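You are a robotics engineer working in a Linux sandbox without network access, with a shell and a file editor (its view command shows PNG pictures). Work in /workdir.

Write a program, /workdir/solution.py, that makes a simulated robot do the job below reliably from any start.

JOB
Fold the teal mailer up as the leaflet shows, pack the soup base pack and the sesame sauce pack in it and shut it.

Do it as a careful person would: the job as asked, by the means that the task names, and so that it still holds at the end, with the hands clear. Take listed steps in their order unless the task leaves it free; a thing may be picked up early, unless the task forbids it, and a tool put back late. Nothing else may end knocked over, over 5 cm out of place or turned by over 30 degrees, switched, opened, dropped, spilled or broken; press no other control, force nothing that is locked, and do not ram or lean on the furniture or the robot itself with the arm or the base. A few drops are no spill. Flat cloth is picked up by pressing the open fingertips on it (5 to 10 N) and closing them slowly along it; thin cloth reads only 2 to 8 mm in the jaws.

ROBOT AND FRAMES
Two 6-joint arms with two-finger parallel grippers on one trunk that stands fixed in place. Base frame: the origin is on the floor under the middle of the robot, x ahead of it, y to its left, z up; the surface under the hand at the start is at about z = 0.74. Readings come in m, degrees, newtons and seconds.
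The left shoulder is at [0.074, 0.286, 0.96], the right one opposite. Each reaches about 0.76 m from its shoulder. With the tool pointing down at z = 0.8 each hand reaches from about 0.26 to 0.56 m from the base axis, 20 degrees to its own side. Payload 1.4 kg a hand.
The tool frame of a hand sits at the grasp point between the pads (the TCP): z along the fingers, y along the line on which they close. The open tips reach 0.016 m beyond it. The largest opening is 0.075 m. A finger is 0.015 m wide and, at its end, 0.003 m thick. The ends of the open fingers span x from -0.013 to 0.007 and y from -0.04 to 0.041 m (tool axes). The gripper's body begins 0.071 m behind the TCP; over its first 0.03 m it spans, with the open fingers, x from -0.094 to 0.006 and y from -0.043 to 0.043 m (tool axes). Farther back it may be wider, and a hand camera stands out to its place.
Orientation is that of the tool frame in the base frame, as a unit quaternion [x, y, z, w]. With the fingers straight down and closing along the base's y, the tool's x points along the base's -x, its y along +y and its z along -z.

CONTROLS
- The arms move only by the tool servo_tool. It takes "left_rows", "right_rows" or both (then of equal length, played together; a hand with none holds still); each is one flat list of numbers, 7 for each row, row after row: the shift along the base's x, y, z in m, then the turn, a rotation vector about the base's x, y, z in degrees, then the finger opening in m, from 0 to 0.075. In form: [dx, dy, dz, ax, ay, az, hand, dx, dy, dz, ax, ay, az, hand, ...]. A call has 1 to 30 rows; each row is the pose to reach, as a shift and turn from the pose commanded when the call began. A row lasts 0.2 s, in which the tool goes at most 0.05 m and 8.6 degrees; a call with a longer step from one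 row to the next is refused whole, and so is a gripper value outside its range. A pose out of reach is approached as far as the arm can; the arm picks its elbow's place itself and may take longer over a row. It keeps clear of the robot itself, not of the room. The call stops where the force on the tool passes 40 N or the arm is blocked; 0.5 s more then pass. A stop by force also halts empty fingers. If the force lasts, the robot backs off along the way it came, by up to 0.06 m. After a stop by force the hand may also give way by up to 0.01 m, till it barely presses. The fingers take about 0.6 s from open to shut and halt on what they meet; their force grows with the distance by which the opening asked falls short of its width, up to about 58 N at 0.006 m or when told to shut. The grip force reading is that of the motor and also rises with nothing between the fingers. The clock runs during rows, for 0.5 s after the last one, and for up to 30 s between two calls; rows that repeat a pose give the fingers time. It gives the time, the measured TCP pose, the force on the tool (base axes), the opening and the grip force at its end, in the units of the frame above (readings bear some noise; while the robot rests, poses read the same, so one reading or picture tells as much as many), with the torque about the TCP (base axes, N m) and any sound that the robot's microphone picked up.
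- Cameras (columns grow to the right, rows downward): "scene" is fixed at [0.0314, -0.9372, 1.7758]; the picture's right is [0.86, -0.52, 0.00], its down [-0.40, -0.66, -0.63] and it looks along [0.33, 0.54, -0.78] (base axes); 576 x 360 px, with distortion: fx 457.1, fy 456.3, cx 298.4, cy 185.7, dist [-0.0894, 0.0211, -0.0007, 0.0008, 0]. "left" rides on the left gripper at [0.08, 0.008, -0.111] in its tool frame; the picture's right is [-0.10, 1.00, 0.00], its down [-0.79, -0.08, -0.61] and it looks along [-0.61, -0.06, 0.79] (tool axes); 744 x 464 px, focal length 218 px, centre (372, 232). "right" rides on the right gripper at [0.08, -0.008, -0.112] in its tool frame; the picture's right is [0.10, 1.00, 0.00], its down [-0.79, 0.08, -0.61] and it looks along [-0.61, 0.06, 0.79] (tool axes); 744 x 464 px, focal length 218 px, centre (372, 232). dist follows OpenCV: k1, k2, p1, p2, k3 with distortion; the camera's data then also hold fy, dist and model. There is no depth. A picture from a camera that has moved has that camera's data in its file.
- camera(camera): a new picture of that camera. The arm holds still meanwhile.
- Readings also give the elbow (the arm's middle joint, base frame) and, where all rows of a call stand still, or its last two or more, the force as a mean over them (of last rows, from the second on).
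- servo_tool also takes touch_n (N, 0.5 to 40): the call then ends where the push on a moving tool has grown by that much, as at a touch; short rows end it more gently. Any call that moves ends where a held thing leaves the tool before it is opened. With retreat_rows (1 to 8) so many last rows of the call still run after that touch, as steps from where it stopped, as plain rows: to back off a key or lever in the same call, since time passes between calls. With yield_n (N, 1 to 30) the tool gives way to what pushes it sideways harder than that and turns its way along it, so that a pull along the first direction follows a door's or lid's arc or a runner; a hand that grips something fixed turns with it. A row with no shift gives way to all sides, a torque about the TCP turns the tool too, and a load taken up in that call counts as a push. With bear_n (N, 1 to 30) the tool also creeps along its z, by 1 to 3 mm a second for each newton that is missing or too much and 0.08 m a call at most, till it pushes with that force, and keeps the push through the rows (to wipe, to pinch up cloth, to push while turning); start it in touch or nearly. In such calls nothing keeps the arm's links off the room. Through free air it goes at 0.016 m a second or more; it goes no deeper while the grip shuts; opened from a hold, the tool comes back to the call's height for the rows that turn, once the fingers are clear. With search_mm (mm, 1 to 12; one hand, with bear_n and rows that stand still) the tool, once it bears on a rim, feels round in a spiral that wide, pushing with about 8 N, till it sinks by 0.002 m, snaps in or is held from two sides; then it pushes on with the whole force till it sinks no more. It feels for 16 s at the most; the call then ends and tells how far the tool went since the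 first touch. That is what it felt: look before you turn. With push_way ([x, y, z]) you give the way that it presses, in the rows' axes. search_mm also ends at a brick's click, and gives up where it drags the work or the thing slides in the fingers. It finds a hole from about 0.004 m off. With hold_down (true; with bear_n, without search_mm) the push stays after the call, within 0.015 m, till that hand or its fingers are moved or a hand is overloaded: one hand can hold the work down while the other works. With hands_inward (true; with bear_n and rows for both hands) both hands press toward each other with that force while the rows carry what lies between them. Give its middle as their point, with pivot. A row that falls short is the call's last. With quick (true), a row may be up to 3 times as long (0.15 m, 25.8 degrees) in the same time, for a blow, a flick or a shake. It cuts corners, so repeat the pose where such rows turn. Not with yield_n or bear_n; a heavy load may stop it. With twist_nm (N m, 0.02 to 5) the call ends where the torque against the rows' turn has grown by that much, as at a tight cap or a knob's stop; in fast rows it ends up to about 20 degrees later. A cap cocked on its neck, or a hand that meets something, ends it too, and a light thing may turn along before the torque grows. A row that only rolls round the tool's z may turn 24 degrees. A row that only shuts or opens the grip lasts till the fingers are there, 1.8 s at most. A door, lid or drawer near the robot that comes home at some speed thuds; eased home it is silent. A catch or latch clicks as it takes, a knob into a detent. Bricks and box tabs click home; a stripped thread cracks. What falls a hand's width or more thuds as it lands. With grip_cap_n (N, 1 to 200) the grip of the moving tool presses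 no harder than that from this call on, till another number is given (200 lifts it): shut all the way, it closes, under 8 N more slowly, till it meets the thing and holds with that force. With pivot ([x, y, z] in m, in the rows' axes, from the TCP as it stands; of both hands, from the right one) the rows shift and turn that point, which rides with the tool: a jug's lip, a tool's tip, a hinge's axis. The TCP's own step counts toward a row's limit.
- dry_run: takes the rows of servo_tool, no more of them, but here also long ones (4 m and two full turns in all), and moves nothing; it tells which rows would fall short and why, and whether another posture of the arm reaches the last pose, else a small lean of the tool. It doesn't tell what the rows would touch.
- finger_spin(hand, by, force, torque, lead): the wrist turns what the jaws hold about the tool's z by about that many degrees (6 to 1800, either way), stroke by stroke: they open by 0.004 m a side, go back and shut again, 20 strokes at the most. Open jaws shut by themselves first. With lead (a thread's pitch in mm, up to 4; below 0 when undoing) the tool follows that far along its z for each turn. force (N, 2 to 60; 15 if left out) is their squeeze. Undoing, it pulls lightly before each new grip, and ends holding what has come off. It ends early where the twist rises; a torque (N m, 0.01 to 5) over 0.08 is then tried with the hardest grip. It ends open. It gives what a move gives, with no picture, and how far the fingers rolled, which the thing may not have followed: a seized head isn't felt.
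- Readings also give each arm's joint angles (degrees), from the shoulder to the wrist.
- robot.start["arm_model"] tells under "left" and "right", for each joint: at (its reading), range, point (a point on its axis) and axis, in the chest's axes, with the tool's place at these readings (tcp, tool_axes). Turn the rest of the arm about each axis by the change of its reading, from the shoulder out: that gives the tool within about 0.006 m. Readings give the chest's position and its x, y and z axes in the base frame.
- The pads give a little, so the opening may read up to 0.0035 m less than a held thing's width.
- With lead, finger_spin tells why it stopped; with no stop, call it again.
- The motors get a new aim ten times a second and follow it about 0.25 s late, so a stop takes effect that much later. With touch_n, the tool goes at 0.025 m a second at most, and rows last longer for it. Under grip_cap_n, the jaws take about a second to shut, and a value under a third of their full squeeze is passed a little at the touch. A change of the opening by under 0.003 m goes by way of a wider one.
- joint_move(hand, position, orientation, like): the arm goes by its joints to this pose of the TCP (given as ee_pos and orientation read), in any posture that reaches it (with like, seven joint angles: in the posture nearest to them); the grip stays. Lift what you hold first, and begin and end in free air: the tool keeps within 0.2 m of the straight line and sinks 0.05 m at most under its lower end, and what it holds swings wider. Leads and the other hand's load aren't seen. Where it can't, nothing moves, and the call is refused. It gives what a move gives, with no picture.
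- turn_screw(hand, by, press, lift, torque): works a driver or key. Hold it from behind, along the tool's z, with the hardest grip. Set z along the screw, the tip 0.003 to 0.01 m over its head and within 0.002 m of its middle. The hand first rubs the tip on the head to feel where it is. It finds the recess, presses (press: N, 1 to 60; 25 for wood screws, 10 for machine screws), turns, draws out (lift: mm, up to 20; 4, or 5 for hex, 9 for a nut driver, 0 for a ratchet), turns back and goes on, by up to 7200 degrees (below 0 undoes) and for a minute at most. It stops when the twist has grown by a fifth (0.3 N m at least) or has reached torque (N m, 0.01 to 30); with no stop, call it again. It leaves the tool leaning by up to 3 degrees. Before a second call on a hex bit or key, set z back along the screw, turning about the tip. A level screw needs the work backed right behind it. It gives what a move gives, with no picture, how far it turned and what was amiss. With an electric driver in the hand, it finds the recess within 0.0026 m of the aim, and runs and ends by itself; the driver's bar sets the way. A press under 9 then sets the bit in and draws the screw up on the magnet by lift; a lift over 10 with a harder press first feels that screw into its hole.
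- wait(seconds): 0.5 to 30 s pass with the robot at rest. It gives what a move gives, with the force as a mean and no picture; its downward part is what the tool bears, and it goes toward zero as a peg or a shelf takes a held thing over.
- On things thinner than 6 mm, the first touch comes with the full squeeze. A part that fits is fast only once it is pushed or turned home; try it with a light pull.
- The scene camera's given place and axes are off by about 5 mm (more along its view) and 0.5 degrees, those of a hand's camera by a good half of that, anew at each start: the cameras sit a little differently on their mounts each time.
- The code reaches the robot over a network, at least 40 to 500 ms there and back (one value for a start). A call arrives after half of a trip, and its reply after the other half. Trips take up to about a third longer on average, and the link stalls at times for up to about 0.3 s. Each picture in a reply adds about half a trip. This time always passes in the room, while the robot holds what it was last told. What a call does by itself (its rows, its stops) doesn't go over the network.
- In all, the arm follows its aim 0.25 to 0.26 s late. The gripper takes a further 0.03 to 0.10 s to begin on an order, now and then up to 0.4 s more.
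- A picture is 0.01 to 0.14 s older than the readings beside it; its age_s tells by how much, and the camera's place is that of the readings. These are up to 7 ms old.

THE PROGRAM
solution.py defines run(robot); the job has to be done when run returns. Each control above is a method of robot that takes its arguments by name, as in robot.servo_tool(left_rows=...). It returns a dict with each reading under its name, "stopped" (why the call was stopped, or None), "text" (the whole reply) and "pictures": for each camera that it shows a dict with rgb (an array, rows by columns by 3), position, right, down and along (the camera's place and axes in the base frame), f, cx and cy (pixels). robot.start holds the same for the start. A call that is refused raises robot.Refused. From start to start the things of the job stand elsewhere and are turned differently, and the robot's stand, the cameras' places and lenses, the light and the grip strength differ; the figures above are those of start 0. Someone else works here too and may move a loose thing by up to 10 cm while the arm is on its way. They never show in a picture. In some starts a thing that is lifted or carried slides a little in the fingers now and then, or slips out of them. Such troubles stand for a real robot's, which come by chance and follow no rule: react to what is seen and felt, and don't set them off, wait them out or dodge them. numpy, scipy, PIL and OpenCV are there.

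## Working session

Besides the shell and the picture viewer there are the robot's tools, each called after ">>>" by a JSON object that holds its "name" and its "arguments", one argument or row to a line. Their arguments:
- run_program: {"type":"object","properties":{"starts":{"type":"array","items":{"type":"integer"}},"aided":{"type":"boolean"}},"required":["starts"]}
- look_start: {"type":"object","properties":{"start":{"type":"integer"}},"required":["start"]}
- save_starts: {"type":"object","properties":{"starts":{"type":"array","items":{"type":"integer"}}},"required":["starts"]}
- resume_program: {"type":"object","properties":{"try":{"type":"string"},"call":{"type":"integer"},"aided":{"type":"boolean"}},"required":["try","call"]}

Start 0 reads:
time: 0.0
left_ee_pos: [0.2682, 0.0525, 0.9531]
left_orientation: [0.001, 1.0, -0.001, 0.002]
left_wrist_force: [0.2, 0.1, -1.0]
left_ft_torque: [0.0, -0.05, 0.0]
left_opening: 0.0751
left_finger_force: 0.1
left_joint angles: [44.5, 17.9, 0.0, 89.9, 72.0, 90.1, 44.4]
left_elbow: [0.132, 0.229, 1.2111]
right_ee_pos: [0.305, -0.2502, 1.0286]
right_orientation: [0.002, 1.0, 0.003, 0.0]
right_wrist_force: [0.3, 0.7, 0.8]
right_ft_torque: [-0.02, 0.01, -0.01]
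right_opening: 0.0751
right_finger_force: 0.2
right_joint angles: [9.6, 5.5, 0.0, 87.8, 86.7, 89.7, 9.7]
right_elbow: [0.104, -0.2927, 1.2231]
chest position: [-0.0001, -0.0, 0.96]
chest axes: [[1.0, -0.0004, 0.0], [0.0004, 1.0, 0.0], [0.0, 0.0, 1.0]]
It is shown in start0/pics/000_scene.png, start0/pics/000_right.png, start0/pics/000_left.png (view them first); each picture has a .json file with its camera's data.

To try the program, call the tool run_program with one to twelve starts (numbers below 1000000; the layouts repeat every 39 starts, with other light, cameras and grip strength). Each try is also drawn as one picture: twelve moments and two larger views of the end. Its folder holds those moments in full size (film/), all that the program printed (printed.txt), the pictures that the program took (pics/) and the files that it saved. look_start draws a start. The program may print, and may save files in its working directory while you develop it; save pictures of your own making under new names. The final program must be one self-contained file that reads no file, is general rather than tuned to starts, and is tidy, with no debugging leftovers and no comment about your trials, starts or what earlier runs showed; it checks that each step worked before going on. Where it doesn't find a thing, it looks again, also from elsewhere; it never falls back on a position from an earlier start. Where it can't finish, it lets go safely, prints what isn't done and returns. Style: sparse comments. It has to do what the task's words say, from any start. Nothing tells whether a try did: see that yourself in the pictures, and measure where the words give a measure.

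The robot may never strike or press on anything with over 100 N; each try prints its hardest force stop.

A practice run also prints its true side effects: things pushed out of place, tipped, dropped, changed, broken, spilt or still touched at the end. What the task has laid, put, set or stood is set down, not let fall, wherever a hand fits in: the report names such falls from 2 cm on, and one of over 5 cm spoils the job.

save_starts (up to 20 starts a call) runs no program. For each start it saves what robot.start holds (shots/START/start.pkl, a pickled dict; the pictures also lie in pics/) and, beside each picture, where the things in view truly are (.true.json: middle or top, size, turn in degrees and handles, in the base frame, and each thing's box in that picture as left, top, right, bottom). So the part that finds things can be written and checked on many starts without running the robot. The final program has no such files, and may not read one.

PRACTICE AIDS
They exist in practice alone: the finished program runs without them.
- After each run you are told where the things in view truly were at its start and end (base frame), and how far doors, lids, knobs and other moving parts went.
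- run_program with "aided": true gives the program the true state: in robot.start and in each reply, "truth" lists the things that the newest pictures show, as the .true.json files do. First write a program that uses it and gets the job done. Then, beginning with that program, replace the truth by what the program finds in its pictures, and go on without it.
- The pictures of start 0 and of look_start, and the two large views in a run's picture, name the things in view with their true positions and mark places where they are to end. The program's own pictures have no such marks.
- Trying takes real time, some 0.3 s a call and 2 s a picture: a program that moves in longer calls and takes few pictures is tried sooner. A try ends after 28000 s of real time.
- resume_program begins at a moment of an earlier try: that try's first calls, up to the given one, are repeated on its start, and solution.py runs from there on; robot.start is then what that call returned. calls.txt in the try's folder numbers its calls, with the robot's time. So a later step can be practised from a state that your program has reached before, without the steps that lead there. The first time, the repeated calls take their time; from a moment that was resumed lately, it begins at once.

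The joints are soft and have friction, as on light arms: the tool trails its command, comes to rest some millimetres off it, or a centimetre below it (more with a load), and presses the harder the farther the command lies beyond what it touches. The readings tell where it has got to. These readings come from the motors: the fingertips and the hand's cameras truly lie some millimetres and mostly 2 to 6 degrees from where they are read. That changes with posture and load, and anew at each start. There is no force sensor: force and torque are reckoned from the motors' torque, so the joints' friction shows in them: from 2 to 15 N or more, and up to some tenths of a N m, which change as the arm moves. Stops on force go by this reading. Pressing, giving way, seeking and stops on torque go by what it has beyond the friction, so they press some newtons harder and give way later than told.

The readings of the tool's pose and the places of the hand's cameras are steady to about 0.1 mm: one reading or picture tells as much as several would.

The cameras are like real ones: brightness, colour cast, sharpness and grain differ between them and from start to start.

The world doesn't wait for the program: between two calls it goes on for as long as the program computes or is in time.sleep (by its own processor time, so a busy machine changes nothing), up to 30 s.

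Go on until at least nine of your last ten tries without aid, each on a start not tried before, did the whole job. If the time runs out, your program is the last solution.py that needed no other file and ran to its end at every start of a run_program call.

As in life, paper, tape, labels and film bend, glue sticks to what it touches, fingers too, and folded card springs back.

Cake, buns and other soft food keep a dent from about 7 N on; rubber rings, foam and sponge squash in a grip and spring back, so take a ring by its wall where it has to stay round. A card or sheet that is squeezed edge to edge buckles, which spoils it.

```bash
cd /workdir; ls -laR . | head -50; cat start0/pics/*.json; nproc; free -g; python3 -c "import sys; print(sys.version)"; pip list 2>/dev/null
```

```text
.:
total 16
drwxr-xr-x  4 agent agent 4096 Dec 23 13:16 .
drwxr-xr-x 22 root  root  4096 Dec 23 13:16 ..
drwxr-xr-x  2 agent agent 4096 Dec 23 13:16 pics
drwxr-xr-x  3 agent agent 4096 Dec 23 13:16 start0

./pics:
total 8
drwxr-xr-x 2 agent agent 4096 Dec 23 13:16 .
drwxr-xr-x 4 agent agent 4096 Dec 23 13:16 ..

./start0:
total 12
drwxr-xr-x 3 agent agent 4096 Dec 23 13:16 .
drwxr-xr-x 4 agent agent 4096 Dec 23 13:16 ..
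drwxr-xr-x 2 agent agent 4096 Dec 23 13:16 pics

./start0/pics:
total 1176
drwxr-xr-x 2 agent agent   4096 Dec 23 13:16 .
drwxr-xr-x 3 agent agent   4096 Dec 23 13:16 ..
-rw-r--r-- 1 agent agent    198 Jan  1  1970 000_left.json
-rw-r--r-- 1 agent agent 462916 Jan  1  1970 000_left.png
-rw-r--r-- 1 agent agent    197 Jan  1  1970 000_right.json
-rw-r--r-- 1 agent agent 447847 Jan  1  1970 000_right.png
-rw-r--r-- 1 agent agent    276 Jan  1  1970 000_scene.json
-rw-r--r-- 1 agent agent 266163 Jan  1  1970 000_scene.png
{"position": [0.1874, 0.0606, 1.064], "right": [0.0985, 0.9951, 0.0013], "down": [0.7838, -0.0784, 0.6161], "along": [0.6132, -0.0597, -0.7877], "f": 217.6, "cx": 372.0, "cy": 232.0, "age_s": 0.054}{"position": [0.2249, -0.2594, 1.14], "right": [-0.0954, 0.9954, 0.0075], "down": [0.7863, 0.0707, 0.6138], "along": [0.6105, 0.0645, -0.7894], "f": 217.6, "cx": 372.0, "cy": 232.0, "age_s": 0.041}{"position": [0.0314, -0.9372, 1.7758], "right": [0.8566, -0.516, 0.0], "down": [-0.4001, -0.6641, -0.6316], "along": [0.3259, 0.541, -0.7753], "f": 457.1, "cx": 298.4, "cy": 185.7, "fy": 456.3, "dist": [-0.0894, 0.0211, -0.0007, 0.0008, 0], "model": "radial", "age_s": 0.084}2
               total        used        free      shared  buff/cache   available
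Mem:               3           0           3           0           0           3
Swap:              0           0           0
3.13.15 (main, Aug  5 2026, 12:25:43) [GCC 15.3.0]
```

View /workdir/start0/pics/000_scene.png

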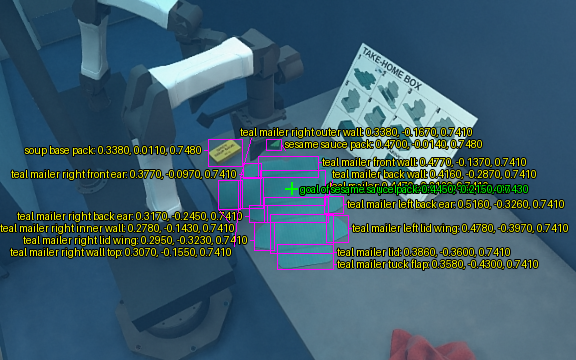

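View /workdir/start0/pics/000_left.png

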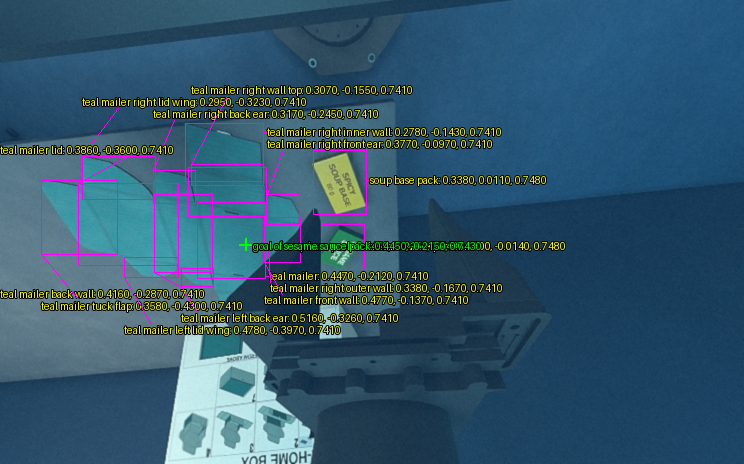

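View /workdir/start0/pics/000_right.png

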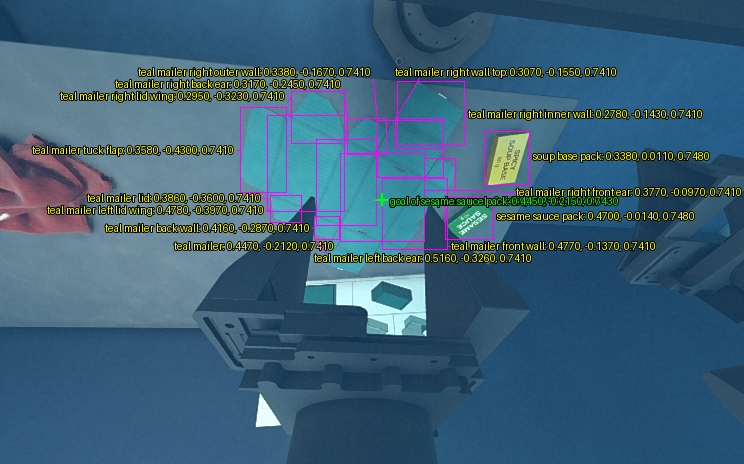

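>>> {"name": "save_starts", "arguments": {
  "starts": [0,1,2,3,4,5,6,7,8,9,10,11,12,13,14,15,16,17,18,19]
}}

```text
shots/0: start.pkl, pics/000_scene.true.json, pics/000_right.true.json, pics/000_left.true.json
shots/1: start.pkl, pics/000_scene.true.json, pics/000_right.true.json, pics/000_left.true.json
shots/2: start.pkl, pics/000_scene.true.json, pics/000_right.true.json, pics/000_left.true.json
shots/3: start.pkl, pics/000_scene.true.json, pics/000_right.true.json, pics/000_left.true.json
shots/4: start.pkl, pics/000_scene.true.json, pics/000_right.true.json, pics/000_left.true.json
shots/5: start.pkl, pics/000_scene.true.json, pics/000_right.true.json, pics/000_left.true.json
shots/6: start.pkl, pics/000_scene.true.json, pics/000_right.true.json, pics/000_left.true.json
shots/7: start.pkl, pics/000_scene.true.json, pics/000_right.true.json, pics/000_left.true.json
shots/8: start.pkl, pics/000_scene.true.json, pics/000_right.true.json, pics/000_left.true.json
shots/9: start.pkl, pics/000_scene.true.json, pics/000_right.true.json, pics/000_left.true.json
shots/10: start.pkl, pics/000_scene.true.json, pics/000_right.true.json, pics/000_left.true.json
shots/11: start.pkl, pics/000_scene.true.json, pics/000_right.true.json, pics/000_left.true.json
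shots/12: start.pkl, pics/000_scene.true.json, pics/000_right.true.json, pics/000_left.true.json
shots/13: start.pkl, pics/000_scene.true.json, pics/000_right.true.json, pics/000_left.true.json
shots/14: start.pkl, pics/000_scene.true.json, pics/000_right.true.json, pics/000_left.true.json
shots/15: start.pkl, pics/000_scene.true.json, pics/000_right.true.json, pics/000_left.true.json
shots/16: start.pkl, pics/000_scene.true.json, pics/000_right.true.json, pics/000_left.true.json
shots/17: start.pkl, pics/000_scene.true.json, pics/000_right.true.json, pics/000_left.true.json
shots/18: start.pkl, pics/000_scene.true.json, pics/000_right.true.json, pics/000_left.true.json
shots/19: start.pkl, pics/000_scene.true.json, pics/000_right.true.json, pics/000_left.true.json
```

```bash
cd /workdir; ls -R shots/0; cat shots/0/pics/*scene*.true.json
```

```text
shots/0:
pics
start.pkl

shots/0/pics:
000_left.json
000_left.png
000_left.true.json
000_right.json
000_right.png
000_right.true.json
000_scene.json
000_scene.png
000_scene.true.json
{"time_s": 0.0, "things": [{"name": "teal mailer", "centre": [0.447, -0.212, 0.741], "size": [0.176, 0.103, 0.003], "yaw": 158.0, "tilt": 0, "foot_top_z": [0.74, 0.743], "box": [260, 170, 325, 205]}, {"name": "soup base pack", "centre": [0.338, 0.011, 0.748], "size": [0.09, 0.052, 0.017], "yaw": 11.0, "tilt": 0, "foot_top_z": [0.74, 0.757], "box": [208, 139, 242, 166]}, {"name": "teal mailer inside", "top": [0.445, -0.215, 0.743], "size": [0.132, 0.076], "yaw": 158.0}, {"name": "sesame sauce pack", "centre": [0.47, -0.014, 0.748], "size": [0.09, 0.052, 0.017], "yaw": -37.0, "tilt": 0, "foot_top_z": [0.74, 0.757], "box": [266, 139, 281, 150]}, {"name": "teal mailer right front ear", "centre": [0.377, -0.097, 0.741], "handles": [[0.36, -0.094, 0.741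]], "moves": "turns", "axis": [0.38, 0.93, 0.0], "pivot": [0.399, -0.104, 0.741], "now": -0.0, "shut_open": [90.0, 0.0], "box": [243, 163, 261, 178]}, {"name": "teal mailer right back ear", "centre": [0.317, -0.245, 0.741], "handles": [[0.303, -0.235, 0.741]], "moves": "turns", "axis": [0.38, 0.93, 0.0], "pivot": [0.337, -0.255, 0.741], "now": 0.0, "shut_open": [90.0, 0.0], "box": [249, 205, 267, 222]}, {"name": "teal mailer right inner wall", "centre": [0.278, -0.143, 0.741], "handles": [[0.258, -0.135, 0.741]], "moves": "turns", "axis": [0.38, 0.93, 0.0], "pivot": [0.304, -0.153, 0.741], "now": -0.0, "shut_open": [90.0, 0.0], "box": [218, 180, 240, 209]}, {"name": "teal mailer right lid wing", "centre": [0.295, -0.323, 0.741], "handles": [[0.272, -0.325, 0.741]], "moves": "turns", "axis": [0.38, 0.93, 0.0], "pivot": [0.316, -0.33, 0.741], "now": 0.0, "shut_open": [90.0, 0.0], "box": [254, 222, 274, 250]}, {"name": "teal mailer right wall top", "centre": [0.307, -0.155, 0.741], "moves": "turns", "axis": [0.38, 0.93, 0.0], "pivot": [0.31, -0.156, 0.741], "now": -0.0, "shut_open": [90.0, 0.0], "box": [238, 180, 242, 208]}, {"name": "teal mailer right outer wall", "centre": [0.338, -0.167, 0.741], "moves": "turns", "axis": [0.38, 0.93, 0.0], "pivot": [0.365, -0.178, 0.741], "now": -0.0, "shut_open": [90.0, 0.0], "box": [240, 177, 263, 208]}, {"name": "teal mailer back wall", "centre": [0.416, -0.287, 0.741], "moves": "turns", "axis": [-0.93, 0.38, 0.0], "pivot": [0.427, -0.259, 0.741], "now": -0.0, "shut_open": [90.0, 0.0], "box": [264, 197, 328, 222]}, {"name": "teal mailer lid", "centre": [0.386, -0.36, 0.741], "moves": "turns", "axis": [-0.93, 0.38, 0.0], "pivot": [0.405, -0.314, 0.741], "now": -0.0, "shut_open": [90.0, 0.0], "box": [270, 214, 333, 253]}, {"name": "teal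 mailer tuck flap", "centre": [0.358, -0.43, 0.741], "handles": [[0.351, -0.447, 0.741]], "moves": "turns", "axis": [-0.93, 0.38, 0.0], "pivot": [0.368, -0.406, 0.741], "now": -0.0, "shut_open": [90.0, 0.0], "box": [277, 244, 333, 269]}, {"name": "teal mailer front wall", "centre": [0.477, -0.137, 0.741], "moves": "turns", "axis": [0.93, -0.38, 0.0], "pivot": [0.466, -0.164, 0.741], "now": 0.0, "shut_open": [90.0, 0.0], "box": [258, 156, 318, 177]}, {"name": "teal mailer left back ear", "centre": [0.516, -0.326, 0.741], "handles": [[0.534, -0.329, 0.741]], "moves": "turns", "axis": [-0.38, -0.93, 0.0], "pivot": [0.495, -0.319, 0.741], "now": 0.0, "shut_open": [90.0, 0.0], "box": [324, 196, 343, 213]}, {"name": "teal mailer left lid wing", "centre": [0.478, -0.397, 0.741], "handles": [[0.493, -0.415, 0.741]], "moves": "turns", "axis": [-0.38, -0.93, 0.0], "pivot": [0.458, -0.388, 0.741], "now": 0.0, "shut_open": [90.0, 0.0], "box": [326, 215, 348, 242]}]}
```

>>> {"name": "save_starts", "arguments": {
  "starts": [20,21,22,23,24,25,26,27,28,29,30,31,32,33,34,35,36,37,38,39]
}}

```text
shots/20: start.pkl, pics/000_scene.true.json, pics/000_right.true.json, pics/000_left.true.json
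shots/21: start.pkl, pics/000_scene.true.json, pics/000_right.true.json, pics/000_left.true.json
shots/22: start.pkl, pics/000_scene.true.json, pics/000_right.true.json, pics/000_left.true.json
shots/23: start.pkl, pics/000_scene.true.json, pics/000_right.true.json, pics/000_left.true.json
shots/24: start.pkl, pics/000_scene.true.json, pics/000_right.true.json, pics/000_left.true.json
shots/25: start.pkl, pics/000_scene.true.json, pics/000_right.true.json, pics/000_left.true.json
shots/26: start.pkl, pics/000_scene.true.json, pics/000_right.true.json, pics/000_left.true.json
shots/27: start.pkl, pics/000_scene.true.json, pics/000_right.true.json, pics/000_left.true.json
shots/28: start.pkl, pics/000_scene.true.json, pics/000_right.true.json, pics/000_left.true.json
shots/29: start.pkl, pics/000_scene.true.json, pics/000_right.true.json, pics/000_left.true.json
shots/30: start.pkl, pics/000_scene.true.json, pics/000_right.true.json, pics/000_left.true.json
shots/31: start.pkl, pics/000_scene.true.json, pics/000_right.true.json, pics/000_left.true.json
shots/32: start.pkl, pics/000_scene.true.json, pics/000_right.true.json, pics/000_left.true.json
shots/33: start.pkl, pics/000_scene.true.json, pics/000_right.true.json, pics/000_left.true.json
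shots/34: start.pkl, pics/000_scene.true.json, pics/000_right.true.json, pics/000_left.true.json
shots/35: start.pkl, pics/000_scene.true.json, pics/000_right.true.json, pics/000_left.true.json
shots/36: start.pkl, pics/000_scene.true.json, pics/000_right.true.json, pics/000_left.true.json
shots/37: start.pkl, pics/000_scene.true.json, pics/000_right.true.json, pics/000_left.true.json
shots/38: start.pkl, pics/000_scene.true.json, pics/000_right.true.json, pics/000_left.true.json
shots/39: start.pkl, pics/000_scene.true.json, pics/000_right.true.json, pics/000_left.true.json
```

```bash
cd /workdir; python3 -c "
import pickle,json
d=pickle.load(open('shots/0/start.pkl','rb'))
for k,v in d.items():
    if k=='pictures':
        for c,p in v.items(): print(c,{a:(b if a!='rgb' else b.shape) for a,b in p.items()})
    else: print(k,v)
for s in range(40):
    T={}
    for c in ['scene','left','right']:
        for t in json.load(open(f'shots/{s}/pics/000_{c}.true.json'))['things']: T[t['name']]=t
    print(s,[(n[:9],t['centre'],t['size'],t['yaw']) for n,t in T.items() if 'size' in t and 'centre' in t], len(T))
"; python3 -c "
import importlib
for m in ['numpy','scipy','cv2','PIL','matplotlib','mujoco','numba','torch','sklearn','skimage']:
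    try: print(m, importlib.import_module(m).__version__)
    except Exception as e: print(m,'no')
"; which gcc g++ cc
```

```text
stopped None
text time: 0.0
left_ee_pos: [0.2682, 0.0525, 0.9531]
left_orientation: [0.001, 1.0, -0.001, 0.002]
left_wrist_force: [0.2, 0.1, -1.0]
left_ft_torque: [0.0, -0.05, 0.0]
left_opening: 0.0751
left_finger_force: 0.1
left_joint angles: [44.5, 17.9, 0.0, 89.9, 72.0, 90.1, 44.4]
left_elbow: [0.132, 0.229, 1.2111]
right_ee_pos: [0.305, -0.2502, 1.0286]
right_orientation: [0.002, 1.0, 0.003, 0.0]
right_wrist_force: [0.3, 0.7, 0.8]
right_ft_torque: [-0.02, 0.01, -0.01]
right_opening: 0.0751
right_finger_force: 0.2
right_joint angles: [9.6, 5.5, 0.0, 87.8, 86.7, 89.7, 9.7]
right_elbow: [0.104, -0.2927, 1.2231]
chest position: [-0.0001, -0.0, 0.96]
chest axes: [[1.0, -0.0004, 0.0], [0.0004, 1.0, 0.0], [0.0, 0.0, 1.0]]
time 0.0
left_ee_pos [0.2682, 0.0525, 0.9531]
left_orientation [0.001, 1.0, -0.001, 0.002]
left_wrist_force [0.2, 0.1, -1.0]
left_ft_torque [0.0, -0.05, 0.0]
left_opening 0.0751
left_finger_force 0.1
left_joint angles [44.5, 17.9, 0.0, 89.9, 72.0, 90.1, 44.4]
left_elbow [0.132, 0.229, 1.2111]
right_ee_pos [0.305, -0.2502, 1.0286]
right_orientation [0.002, 1.0, 0.003, 0.0]
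right_wrist_force [0.3, 0.7, 0.8]
right_ft_torque [-0.02, 0.01, -0.01]
right_opening 0.0751
right_finger_force 0.2
right_joint angles [9.6, 5.5, 0.0, 87.8, 86.7, 89.7, 9.7]
right_elbow [0.104, -0.2927, 1.2231]
chest position [-0.0001, -0.0, 0.96]
chest axes [[1.0, -0.0004, 0.0], [0.0004, 1.0, 0.0], [0.0, 0.0, 1.0]]
scene {'position': array([ 0.0314, -0.9372,  1.7758]), 'right': array([ 0.8566, -0.516 ,  0.    ]), 'down': array([-0.4001, -0.6641, -0.6316]), 'along': array([ 0.3259,  0.541 , -0.7753]), 'f': 457.1, 'cx': 298.4, 'cy': 185.7, 'fy': 456.3, 'dist': array([-0.0894,  0.0211, -0.0007,  0.0008,  0.    ]), 'model': 'radial', 'age_s': 0.084, 'rgb': (360, 576, 3)}
right {'position': array([ 0.2249, -0.2594,  1.14  ]), 'right': array([-0.0954,  0.9954,  0.0075]), 'down': array([0.7863, 0.0707, 0.6138]), 'along': array([ 0.6105,  0.0645, -0.7894]), 'f': 217.6, 'cx': 372.0, 'cy': 232.0, 'age_s': 0.041, 'rgb': (464, 744, 3)}
left {'position': array([0.1874, 0.0606, 1.064 ]), 'right': array([0.0985, 0.9951, 0.0013]), 'down': array([ 0.7838, -0.0784,  0.6161]), 'along': array([ 0.6132, -0.0597, -0.7877]), 'f': 217.6, 'cx': 372.0, 'cy': 232.0, 'age_s': 0.054, 'rgb': (464, 744, 3)}
arm_model {'left': {'at': [44.47, 17.87, 0.0, 89.93, 72.01, 90.1, 44.41], 'range': [[-148.0, 173.0], [-88.0, 118.0], [0.0, 0.0], [2.0, 175.0], [-88.0, 88.0], [2.0, 178.0], [-118.0, 118.0]], 'point': [[0.06, 0.3, -0.0409], [0.0743, 0.286, 0.0], [0.0743, 0.286, 0.0], [0.1321, 0.2292, 0.2513], [0.3116, 0.0529, 0.2335], [0.34, 0.0251, 0.1596], [0.3119, 0.0527, 0.1242]], 'axis': [[0.0, 0.0, -1.0], [0.7006, 0.7136, 0.0], [0.0, 0.0, 0.0], [0.7006, 0.7136, 0.0], [0.7006, 0.7136, 0.0], [0.7136, -0.7006, 0.0033], [-0.0036, 0.0011, 1.0]], 'slides': [False, False, False, False, False, False, False], 'tcp': [0.2684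, 0.0527, -0.0069], 'tool_axes': [[-1.0, 0.0011, -0.0036], [0.0011, 1.0, -0.0011], [0.0036, -0.0011, -1.0]]}, 'right': {'at': [9.58, 5.47, 0.0, 87.77, 86.71, 89.67, 9.71], 'range': [[-148.0, 173.0], [-88.0, 118.0], [0.0, 0.0], [2.0, 175.0], [-88.0, 88.0], [2.0, 178.0], [-118.0, 118.0]], 'point': [[0.06, -0.3, -0.0409], [0.0797, -0.2966, 0.0], [0.0797, -0.2966, 0.0], [0.1045, -0.2925, 0.2628], [0.3491, -0.2512, 0.3089], [0.3881, -0.2446, 0.2349], [0.3491, -0.251, 0.1996]], 'axis': [[0.0, 0.0, 1.0], [-0.1664, 0.9861, 0.0], [0.0, 0.0, 0.0], [-0.1664, 0.9861, 0.0], [-0.1664, 0.9861, 0.0], [-0.9861, -0.1664, -0.0008], [-0.0001, 0.0057, -1.0]], 'slides': [False, False, False, False, False, False, False], 'tcp': [0.3051, -0.2502, 0.0686], 'tool_axes': [[-1.0, 0.0023, 0.0001], [0.0023, 1.0, 0.0057], [-0.0001, 0.0057, -1.0]]}}
0 [('teal mail', [0.447, -0.212, 0.741], [0.176, 0.103, 0.003], 158.0), ('soup base', [0.338, 0.011, 0.748], [0.09, 0.052, 0.017], 11.0), ('sesame sa', [0.47, -0.014, 0.748], [0.09, 0.052, 0.017], -37.0)] 16
1 [('teal mail', [0.388, -0.179, 0.741], [0.176, 0.103, 0.003], -76.0), ('soup base', [0.437, 0.179, 0.748], [0.09, 0.052, 0.017], 103.0), ('sesame sa', [0.527, 0.061, 0.748], [0.09, 0.052, 0.017], 6.0)] 16
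2 [('teal mail', [0.336, -0.036, 0.741], [0.176, 0.103, 0.003], -92.0), ('soup base', [0.45, 0.18, 0.748], [0.09, 0.052, 0.017], 11.0), ('sesame sa', [0.576, 0.112, 0.748], [0.09, 0.052, 0.017], -91.0)] 16
3 [('teal mail', [0.537, -0.151, 0.741], [0.176, 0.103, 0.003], 57.0), ('soup base', [0.312, 0.169, 0.748], [0.09, 0.052, 0.017], -25.0), ('sesame sa', [0.606, 0.153, 0.748], [0.09, 0.052, 0.017], -172.0)] 11
4 [('teal mail', [0.37, -0.132, 0.741], [0.176, 0.103, 0.003], -44.0), ('soup base', [0.354, 0.104, 0.748], [0.09, 0.052, 0.017], 72.0), ('sesame sa', [0.466, 0.126, 0.748], [0.09, 0.052, 0.017], -158.0)] 16
5 [('teal mail', [0.42, -0.143, 0.741], [0.176, 0.103, 0.003], -68.0), ('soup base', [0.476, 0.146, 0.748], [0.09, 0.052, 0.017], 4.0), ('sesame sa', [0.607, 0.154, 0.748], [0.09, 0.052, 0.017], 41.0)] 10
6 [('teal mail', [0.313, -0.185, 0.741], [0.176, 0.103, 0.003], -74.0), ('soup base', [0.422, 0.045, 0.748], [0.09, 0.052, 0.017], 79.0), ('sesame sa', [0.531, 0.128, 0.748], [0.09, 0.052, 0.017], 175.0)] 16
7 [('teal mail', [0.382, -0.154, 0.741], [0.176, 0.103, 0.003], -61.0), ('soup base', [0.354, 0.099, 0.748], [0.09, 0.052, 0.017], -12.0), ('sesame sa', [0.517, 0.087, 0.748], [0.09, 0.052, 0.017], 131.0)] 16
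8 [('teal mail', [0.345, -0.004, 0.741], [0.176, 0.103, 0.003], -82.0), ('soup base', [0.333, 0.25, 0.748], [0.09, 0.052, 0.017], -176.0), ('sesame sa', [0.499, 0.216, 0.748], [0.09, 0.052, 0.017], 120.0)] 16
9 [('teal mail', [0.4, -0.104, 0.741], [0.176, 0.103, 0.003], -22.0), ('soup base', [0.268, 0.076, 0.748], [0.09, 0.052, 0.017], 109.0), ('sesame sa', [0.441, 0.189, 0.748], [0.09, 0.052, 0.017], -17.0)] 16
10 [('teal mail', [0.392, -0.19, 0.741], [0.176, 0.103, 0.003], -85.0), ('soup base', [0.37, 0.127, 0.748], [0.09, 0.052, 0.017], 166.0), ('sesame sa', [0.542, 0.1, 0.748], [0.09, 0.052, 0.017], -86.0)] 16
11 [('teal mail', [0.357, -0.139, 0.741], [0.176, 0.103, 0.003], 179.0), ('soup base', [0.253, 0.03, 0.748], [0.09, 0.052, 0.017], 7.0), ('sesame sa', [0.548, 0.082, 0.748], [0.09, 0.052, 0.017], 137.0)] 16
12 [('teal mail', [0.468, -0.219, 0.741], [0.176, 0.103, 0.003], -74.0), ('soup base', [0.399, 0.071, 0.748], [0.09, 0.052, 0.017], 52.0), ('sesame sa', [0.53, 0.032, 0.748], [0.09, 0.052, 0.017], -111.0)] 16
13 [('teal mail', [0.366, -0.113, 0.741], [0.176, 0.103, 0.003], -151.0), ('soup base', [0.4, 0.123, 0.748], [0.09, 0.052, 0.017], 175.0), ('sesame sa', [0.522, 0.113, 0.748], [0.09, 0.052, 0.017], -169.0)] 16
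14 [('teal mail', [0.342, -0.126, 0.741], [0.176, 0.103, 0.003], -67.0), ('soup base', [0.349, 0.14, 0.748], [0.09, 0.052, 0.017], -9.0), ('sesame sa', [0.649, 0.102, 0.748], [0.09, 0.052, 0.017], 94.0)] 16
15 [('teal mail', [0.532, -0.122, 0.741], [0.176, 0.103, 0.003], 142.0), ('soup base', [0.653, 0.161, 0.748], [0.09, 0.052, 0.017], 113.0), ('sesame sa', [0.493, 0.174, 0.748], [0.09, 0.052, 0.017], 97.0)] 11
16 [('teal mail', [0.427, -0.272, 0.741], [0.176, 0.103, 0.003], -100.0), ('soup base', [0.379, -0.044, 0.748], [0.09, 0.052, 0.017], 74.0), ('sesame sa', [0.536, -0.043, 0.748], [0.09, 0.052, 0.017], -96.0)] 16
17 [('teal mail', [0.346, -0.146, 0.741], [0.176, 0.103, 0.003], -32.0), ('soup base', [0.252, 0.226, 0.748], [0.09, 0.052, 0.017], -80.0), ('sesame sa', [0.424, 0.203, 0.748], [0.09, 0.052, 0.017], 108.0)] 16
18 [('teal mail', [0.424, -0.147, 0.741], [0.176, 0.103, 0.003], -123.0), ('soup base', [0.387, 0.079, 0.748], [0.09, 0.052, 0.017], 155.0), ('sesame sa', [0.545, 0.097, 0.748], [0.09, 0.052, 0.017], -138.0)] 16
19 [('teal mail', [0.492, -0.311, 0.741], [0.176, 0.103, 0.003], -108.0), ('soup base', [0.402, -0.041, 0.748], [0.09, 0.052, 0.017], 55.0), ('sesame sa', [0.688, 0.005, 0.748], [0.09, 0.052, 0.017], -2.0)] 16
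20 [('teal mail', [0.456, -0.192, 0.741], [0.176, 0.103, 0.003], -11.0), ('soup base', [0.323, 0.039, 0.748], [0.09, 0.052, 0.017], 47.0), ('sesame sa', [0.508, 0.105, 0.748], [0.09, 0.052, 0.017], -175.0)] 16
21 [('teal mail', [0.43, -0.1, 0.741], [0.176, 0.103, 0.003], -101.0), ('soup base', [0.344, 0.087, 0.748], [0.09, 0.052, 0.017], -11.0), ('sesame sa', [0.596, 0.026, 0.748], [0.09, 0.052, 0.017], 10.0)] 16
22 [('teal mail', [0.383, -0.143, 0.741], [0.176, 0.103, 0.003], -102.0), ('soup base', [0.399, 0.137, 0.748], [0.09, 0.052, 0.017], -157.0), ('sesame sa', [0.575, 0.073, 0.748], [0.09, 0.052, 0.017], -116.0)] 16
23 [('teal mail', [0.373, -0.156, 0.741], [0.176, 0.103, 0.003], -100.0), ('soup base', [0.322, 0.146, 0.748], [0.09, 0.052, 0.017], 165.0), ('sesame sa', [0.503, 0.069, 0.748], [0.09, 0.052, 0.017], 110.0)] 16
24 [('teal mail', [0.378, -0.252, 0.741], [0.176, 0.103, 0.003], -103.0), ('soup base', [0.312, -0.002, 0.748], [0.09, 0.052, 0.017], -120.0), ('sesame sa', [0.464, 0.075, 0.748], [0.09, 0.052, 0.017], 176.0)] 16
25 [('teal mail', [0.31, -0.168, 0.741], [0.176, 0.103, 0.003], -66.0), ('soup base', [0.359, 0.162, 0.748], [0.09, 0.052, 0.017], -50.0), ('sesame sa', [0.477, 0.11, 0.748], [0.09, 0.052, 0.017], 27.0)] 16
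26 [('teal mail', [0.329, -0.124, 0.741], [0.176, 0.103, 0.003], -90.0), ('soup base', [0.205, 0.155, 0.748], [0.09, 0.052, 0.017], -46.0), ('sesame sa', [0.463, 0.152, 0.748], [0.09, 0.052, 0.017], 119.0)] 16
27 [('teal mail', [0.444, -0.275, 0.741], [0.176, 0.103, 0.003], -93.0), ('soup base', [0.353, 0.013, 0.748], [0.09, 0.052, 0.017], 18.0), ('sesame sa', [0.55, 0.011, 0.748], [0.09, 0.052, 0.017], 158.0)] 16
28 [('teal mail', [0.388, -0.143, 0.741], [0.176, 0.103, 0.003], -84.0), ('soup base', [0.434, 0.145, 0.748], [0.09, 0.052, 0.017], -129.0), ('sesame sa', [0.585, 0.073, 0.748], [0.09, 0.052, 0.017], 158.0)] 16
29 [('teal mail', [0.414, -0.173, 0.741], [0.176, 0.103, 0.003], -129.0), ('soup base', [0.439, 0.144, 0.748], [0.09, 0.052, 0.017], -66.0), ('sesame sa', [0.589, 0.162, 0.748], [0.09, 0.052, 0.017], 160.0)] 16
30 [('teal mail', [0.445, -0.256, 0.741], [0.176, 0.103, 0.003], 170.0), ('soup base', [0.394, 0.013, 0.748], [0.09, 0.052, 0.017], -96.0), ('sesame sa', [0.579, -0.03, 0.748], [0.09, 0.052, 0.017], 103.0)] 16
31 [('teal mail', [0.449, -0.082, 0.741], [0.176, 0.103, 0.003], -135.0), ('soup base', [0.397, 0.208, 0.748], [0.09, 0.052, 0.017], -100.0), ('sesame sa', [0.612, 0.193, 0.748], [0.09, 0.052, 0.017], -66.0)] 16
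32 [('teal mail', [0.376, -0.065, 0.741], [0.176, 0.103, 0.003], -99.0), ('soup base', [0.566, 0.142, 0.748], [0.09, 0.052, 0.017], -176.0), ('sesame sa', [0.378, 0.19, 0.748], [0.09, 0.052, 0.017], -26.0)] 16
33 [('teal mail', [0.262, -0.098, 0.741], [0.176, 0.103, 0.003], -123.0), ('soup base', [0.263, 0.189, 0.748], [0.09, 0.052, 0.017], -10.0), ('sesame sa', [0.471, 0.162, 0.748], [0.09, 0.052, 0.017], -120.0)] 16
34 [('teal mail', [0.446, -0.088, 0.741], [0.176, 0.103, 0.003], -175.0), ('soup base', [0.325, 0.059, 0.748], [0.09, 0.052, 0.017], 10.0), ('sesame sa', [0.459, 0.065, 0.748], [0.09, 0.052, 0.017], 172.0)] 16
35 [('teal mail', [0.288, -0.015, 0.741], [0.176, 0.103, 0.003], -105.0), ('soup base', [0.54, 0.098, 0.748], [0.09, 0.052, 0.017], -164.0), ('sesame sa', [0.546, 0.198, 0.748], [0.09, 0.052, 0.017], -152.0)] 16
36 [('teal mail', [0.369, -0.209, 0.741], [0.176, 0.103, 0.003], -101.0), ('soup base', [0.314, 0.03, 0.748], [0.09, 0.052, 0.017], -154.0), ('sesame sa', [0.597, -0.008, 0.748], [0.09, 0.052, 0.017], 52.0)] 16
37 [('teal mail', [0.362, -0.13, 0.741], [0.176, 0.103, 0.003], -91.0), ('soup base', [0.248, 0.146, 0.748], [0.09, 0.052, 0.017], -109.0), ('sesame sa', [0.432, 0.144, 0.748], [0.09, 0.052, 0.017], -95.0)] 16
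38 [('teal mail', [0.376, -0.141, 0.741], [0.176, 0.103, 0.003], -92.0), ('soup base', [0.367, 0.159, 0.748], [0.09, 0.052, 0.017], 19.0), ('sesame sa', [0.517, 0.159, 0.748], [0.09, 0.052, 0.017], 48.0)] 16
39 [('teal mail', [0.447, -0.212, 0.741], [0.176, 0.103, 0.003], 158.0), ('soup base', [0.338, 0.011, 0.748], [0.09, 0.052, 0.017], 11.0), ('sesame sa', [0.47, -0.014, 0.748], [0.09, 0.052, 0.017], -37.0)] 16
numpy 2.3.5
scipy 1.16.1
cv2 4.12.0
PIL 12.3.0
matplotlib no
mujoco 3.10.0
numba no
torch no
sklearn no
skimage nowhich: no gcc in (/usr/local/sbin:/usr/local/bin:/usr/sbin:/usr/bin:/sbin:/bin)
which: no g++ in (/usr/local/sbin:/usr/local/bin:/usr/sbin:/usr/bin:/sbin:/bin)
which: no cc in (/usr/local/sbin:/usr/local/bin:/usr/sbin:/usr/bin:/sbin:/bin)
```

```bash
cd /workdir; mkdir -p v; cat > tools.py <<'E'
import pickle, json, numpy as np, cv2
def start(s): return pickle.load(open(f'/workdir/shots/{s}/start.pkl','rb'))
def truth(s):
    T={}
    for c in ['scene','left','right']:
        for t in json.load(open(f'/workdir/shots/{s}/pics/000_{c}.true.json'))['things']: T[t['name']]=t
    return T
def save(n,im): cv2.imwrite('/workdir/v/'+n+'.png', im[...,::-1] if im.ndim==3 else im)
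def load(p): return cv2.imread(p)[...,::-1].copy()
def grid(ims,n):
    h=max(i.shape[0] for i in ims); w=max(i.shape[1] for i in ims)
    rows=(len(ims)+n-1)//n
    G=np.zeros((rows*h,n*w,3),np.uint8)
    for k,i in enumerate(ims):
        if i.ndim==2: i=np.dstack([i]*3)
        G[k//n*h:k//n*h+i.shape[0],k%n*w:k%n*w+i.shape[1]]=i
    return G
def lab(im,t):
    im=np.ascontiguousarray(im); cv2.putText(im,str(t),(4,16),0,0.55,(255,255,0),1,cv2.LINE_AA); return im
E
python3 -c "
from tools import *
save('a',grid([lab(start(s)['pictures']['scene']['rgb'],s) for s in range(12)],3))
save('b',cv2.resize(start(0)['pictures']['scene']['rgb'][20:300,180:520],None,fx=4,fy=4,interpolation=cv2.INTER_CUBIC))
"
```

```text
(no output)
```

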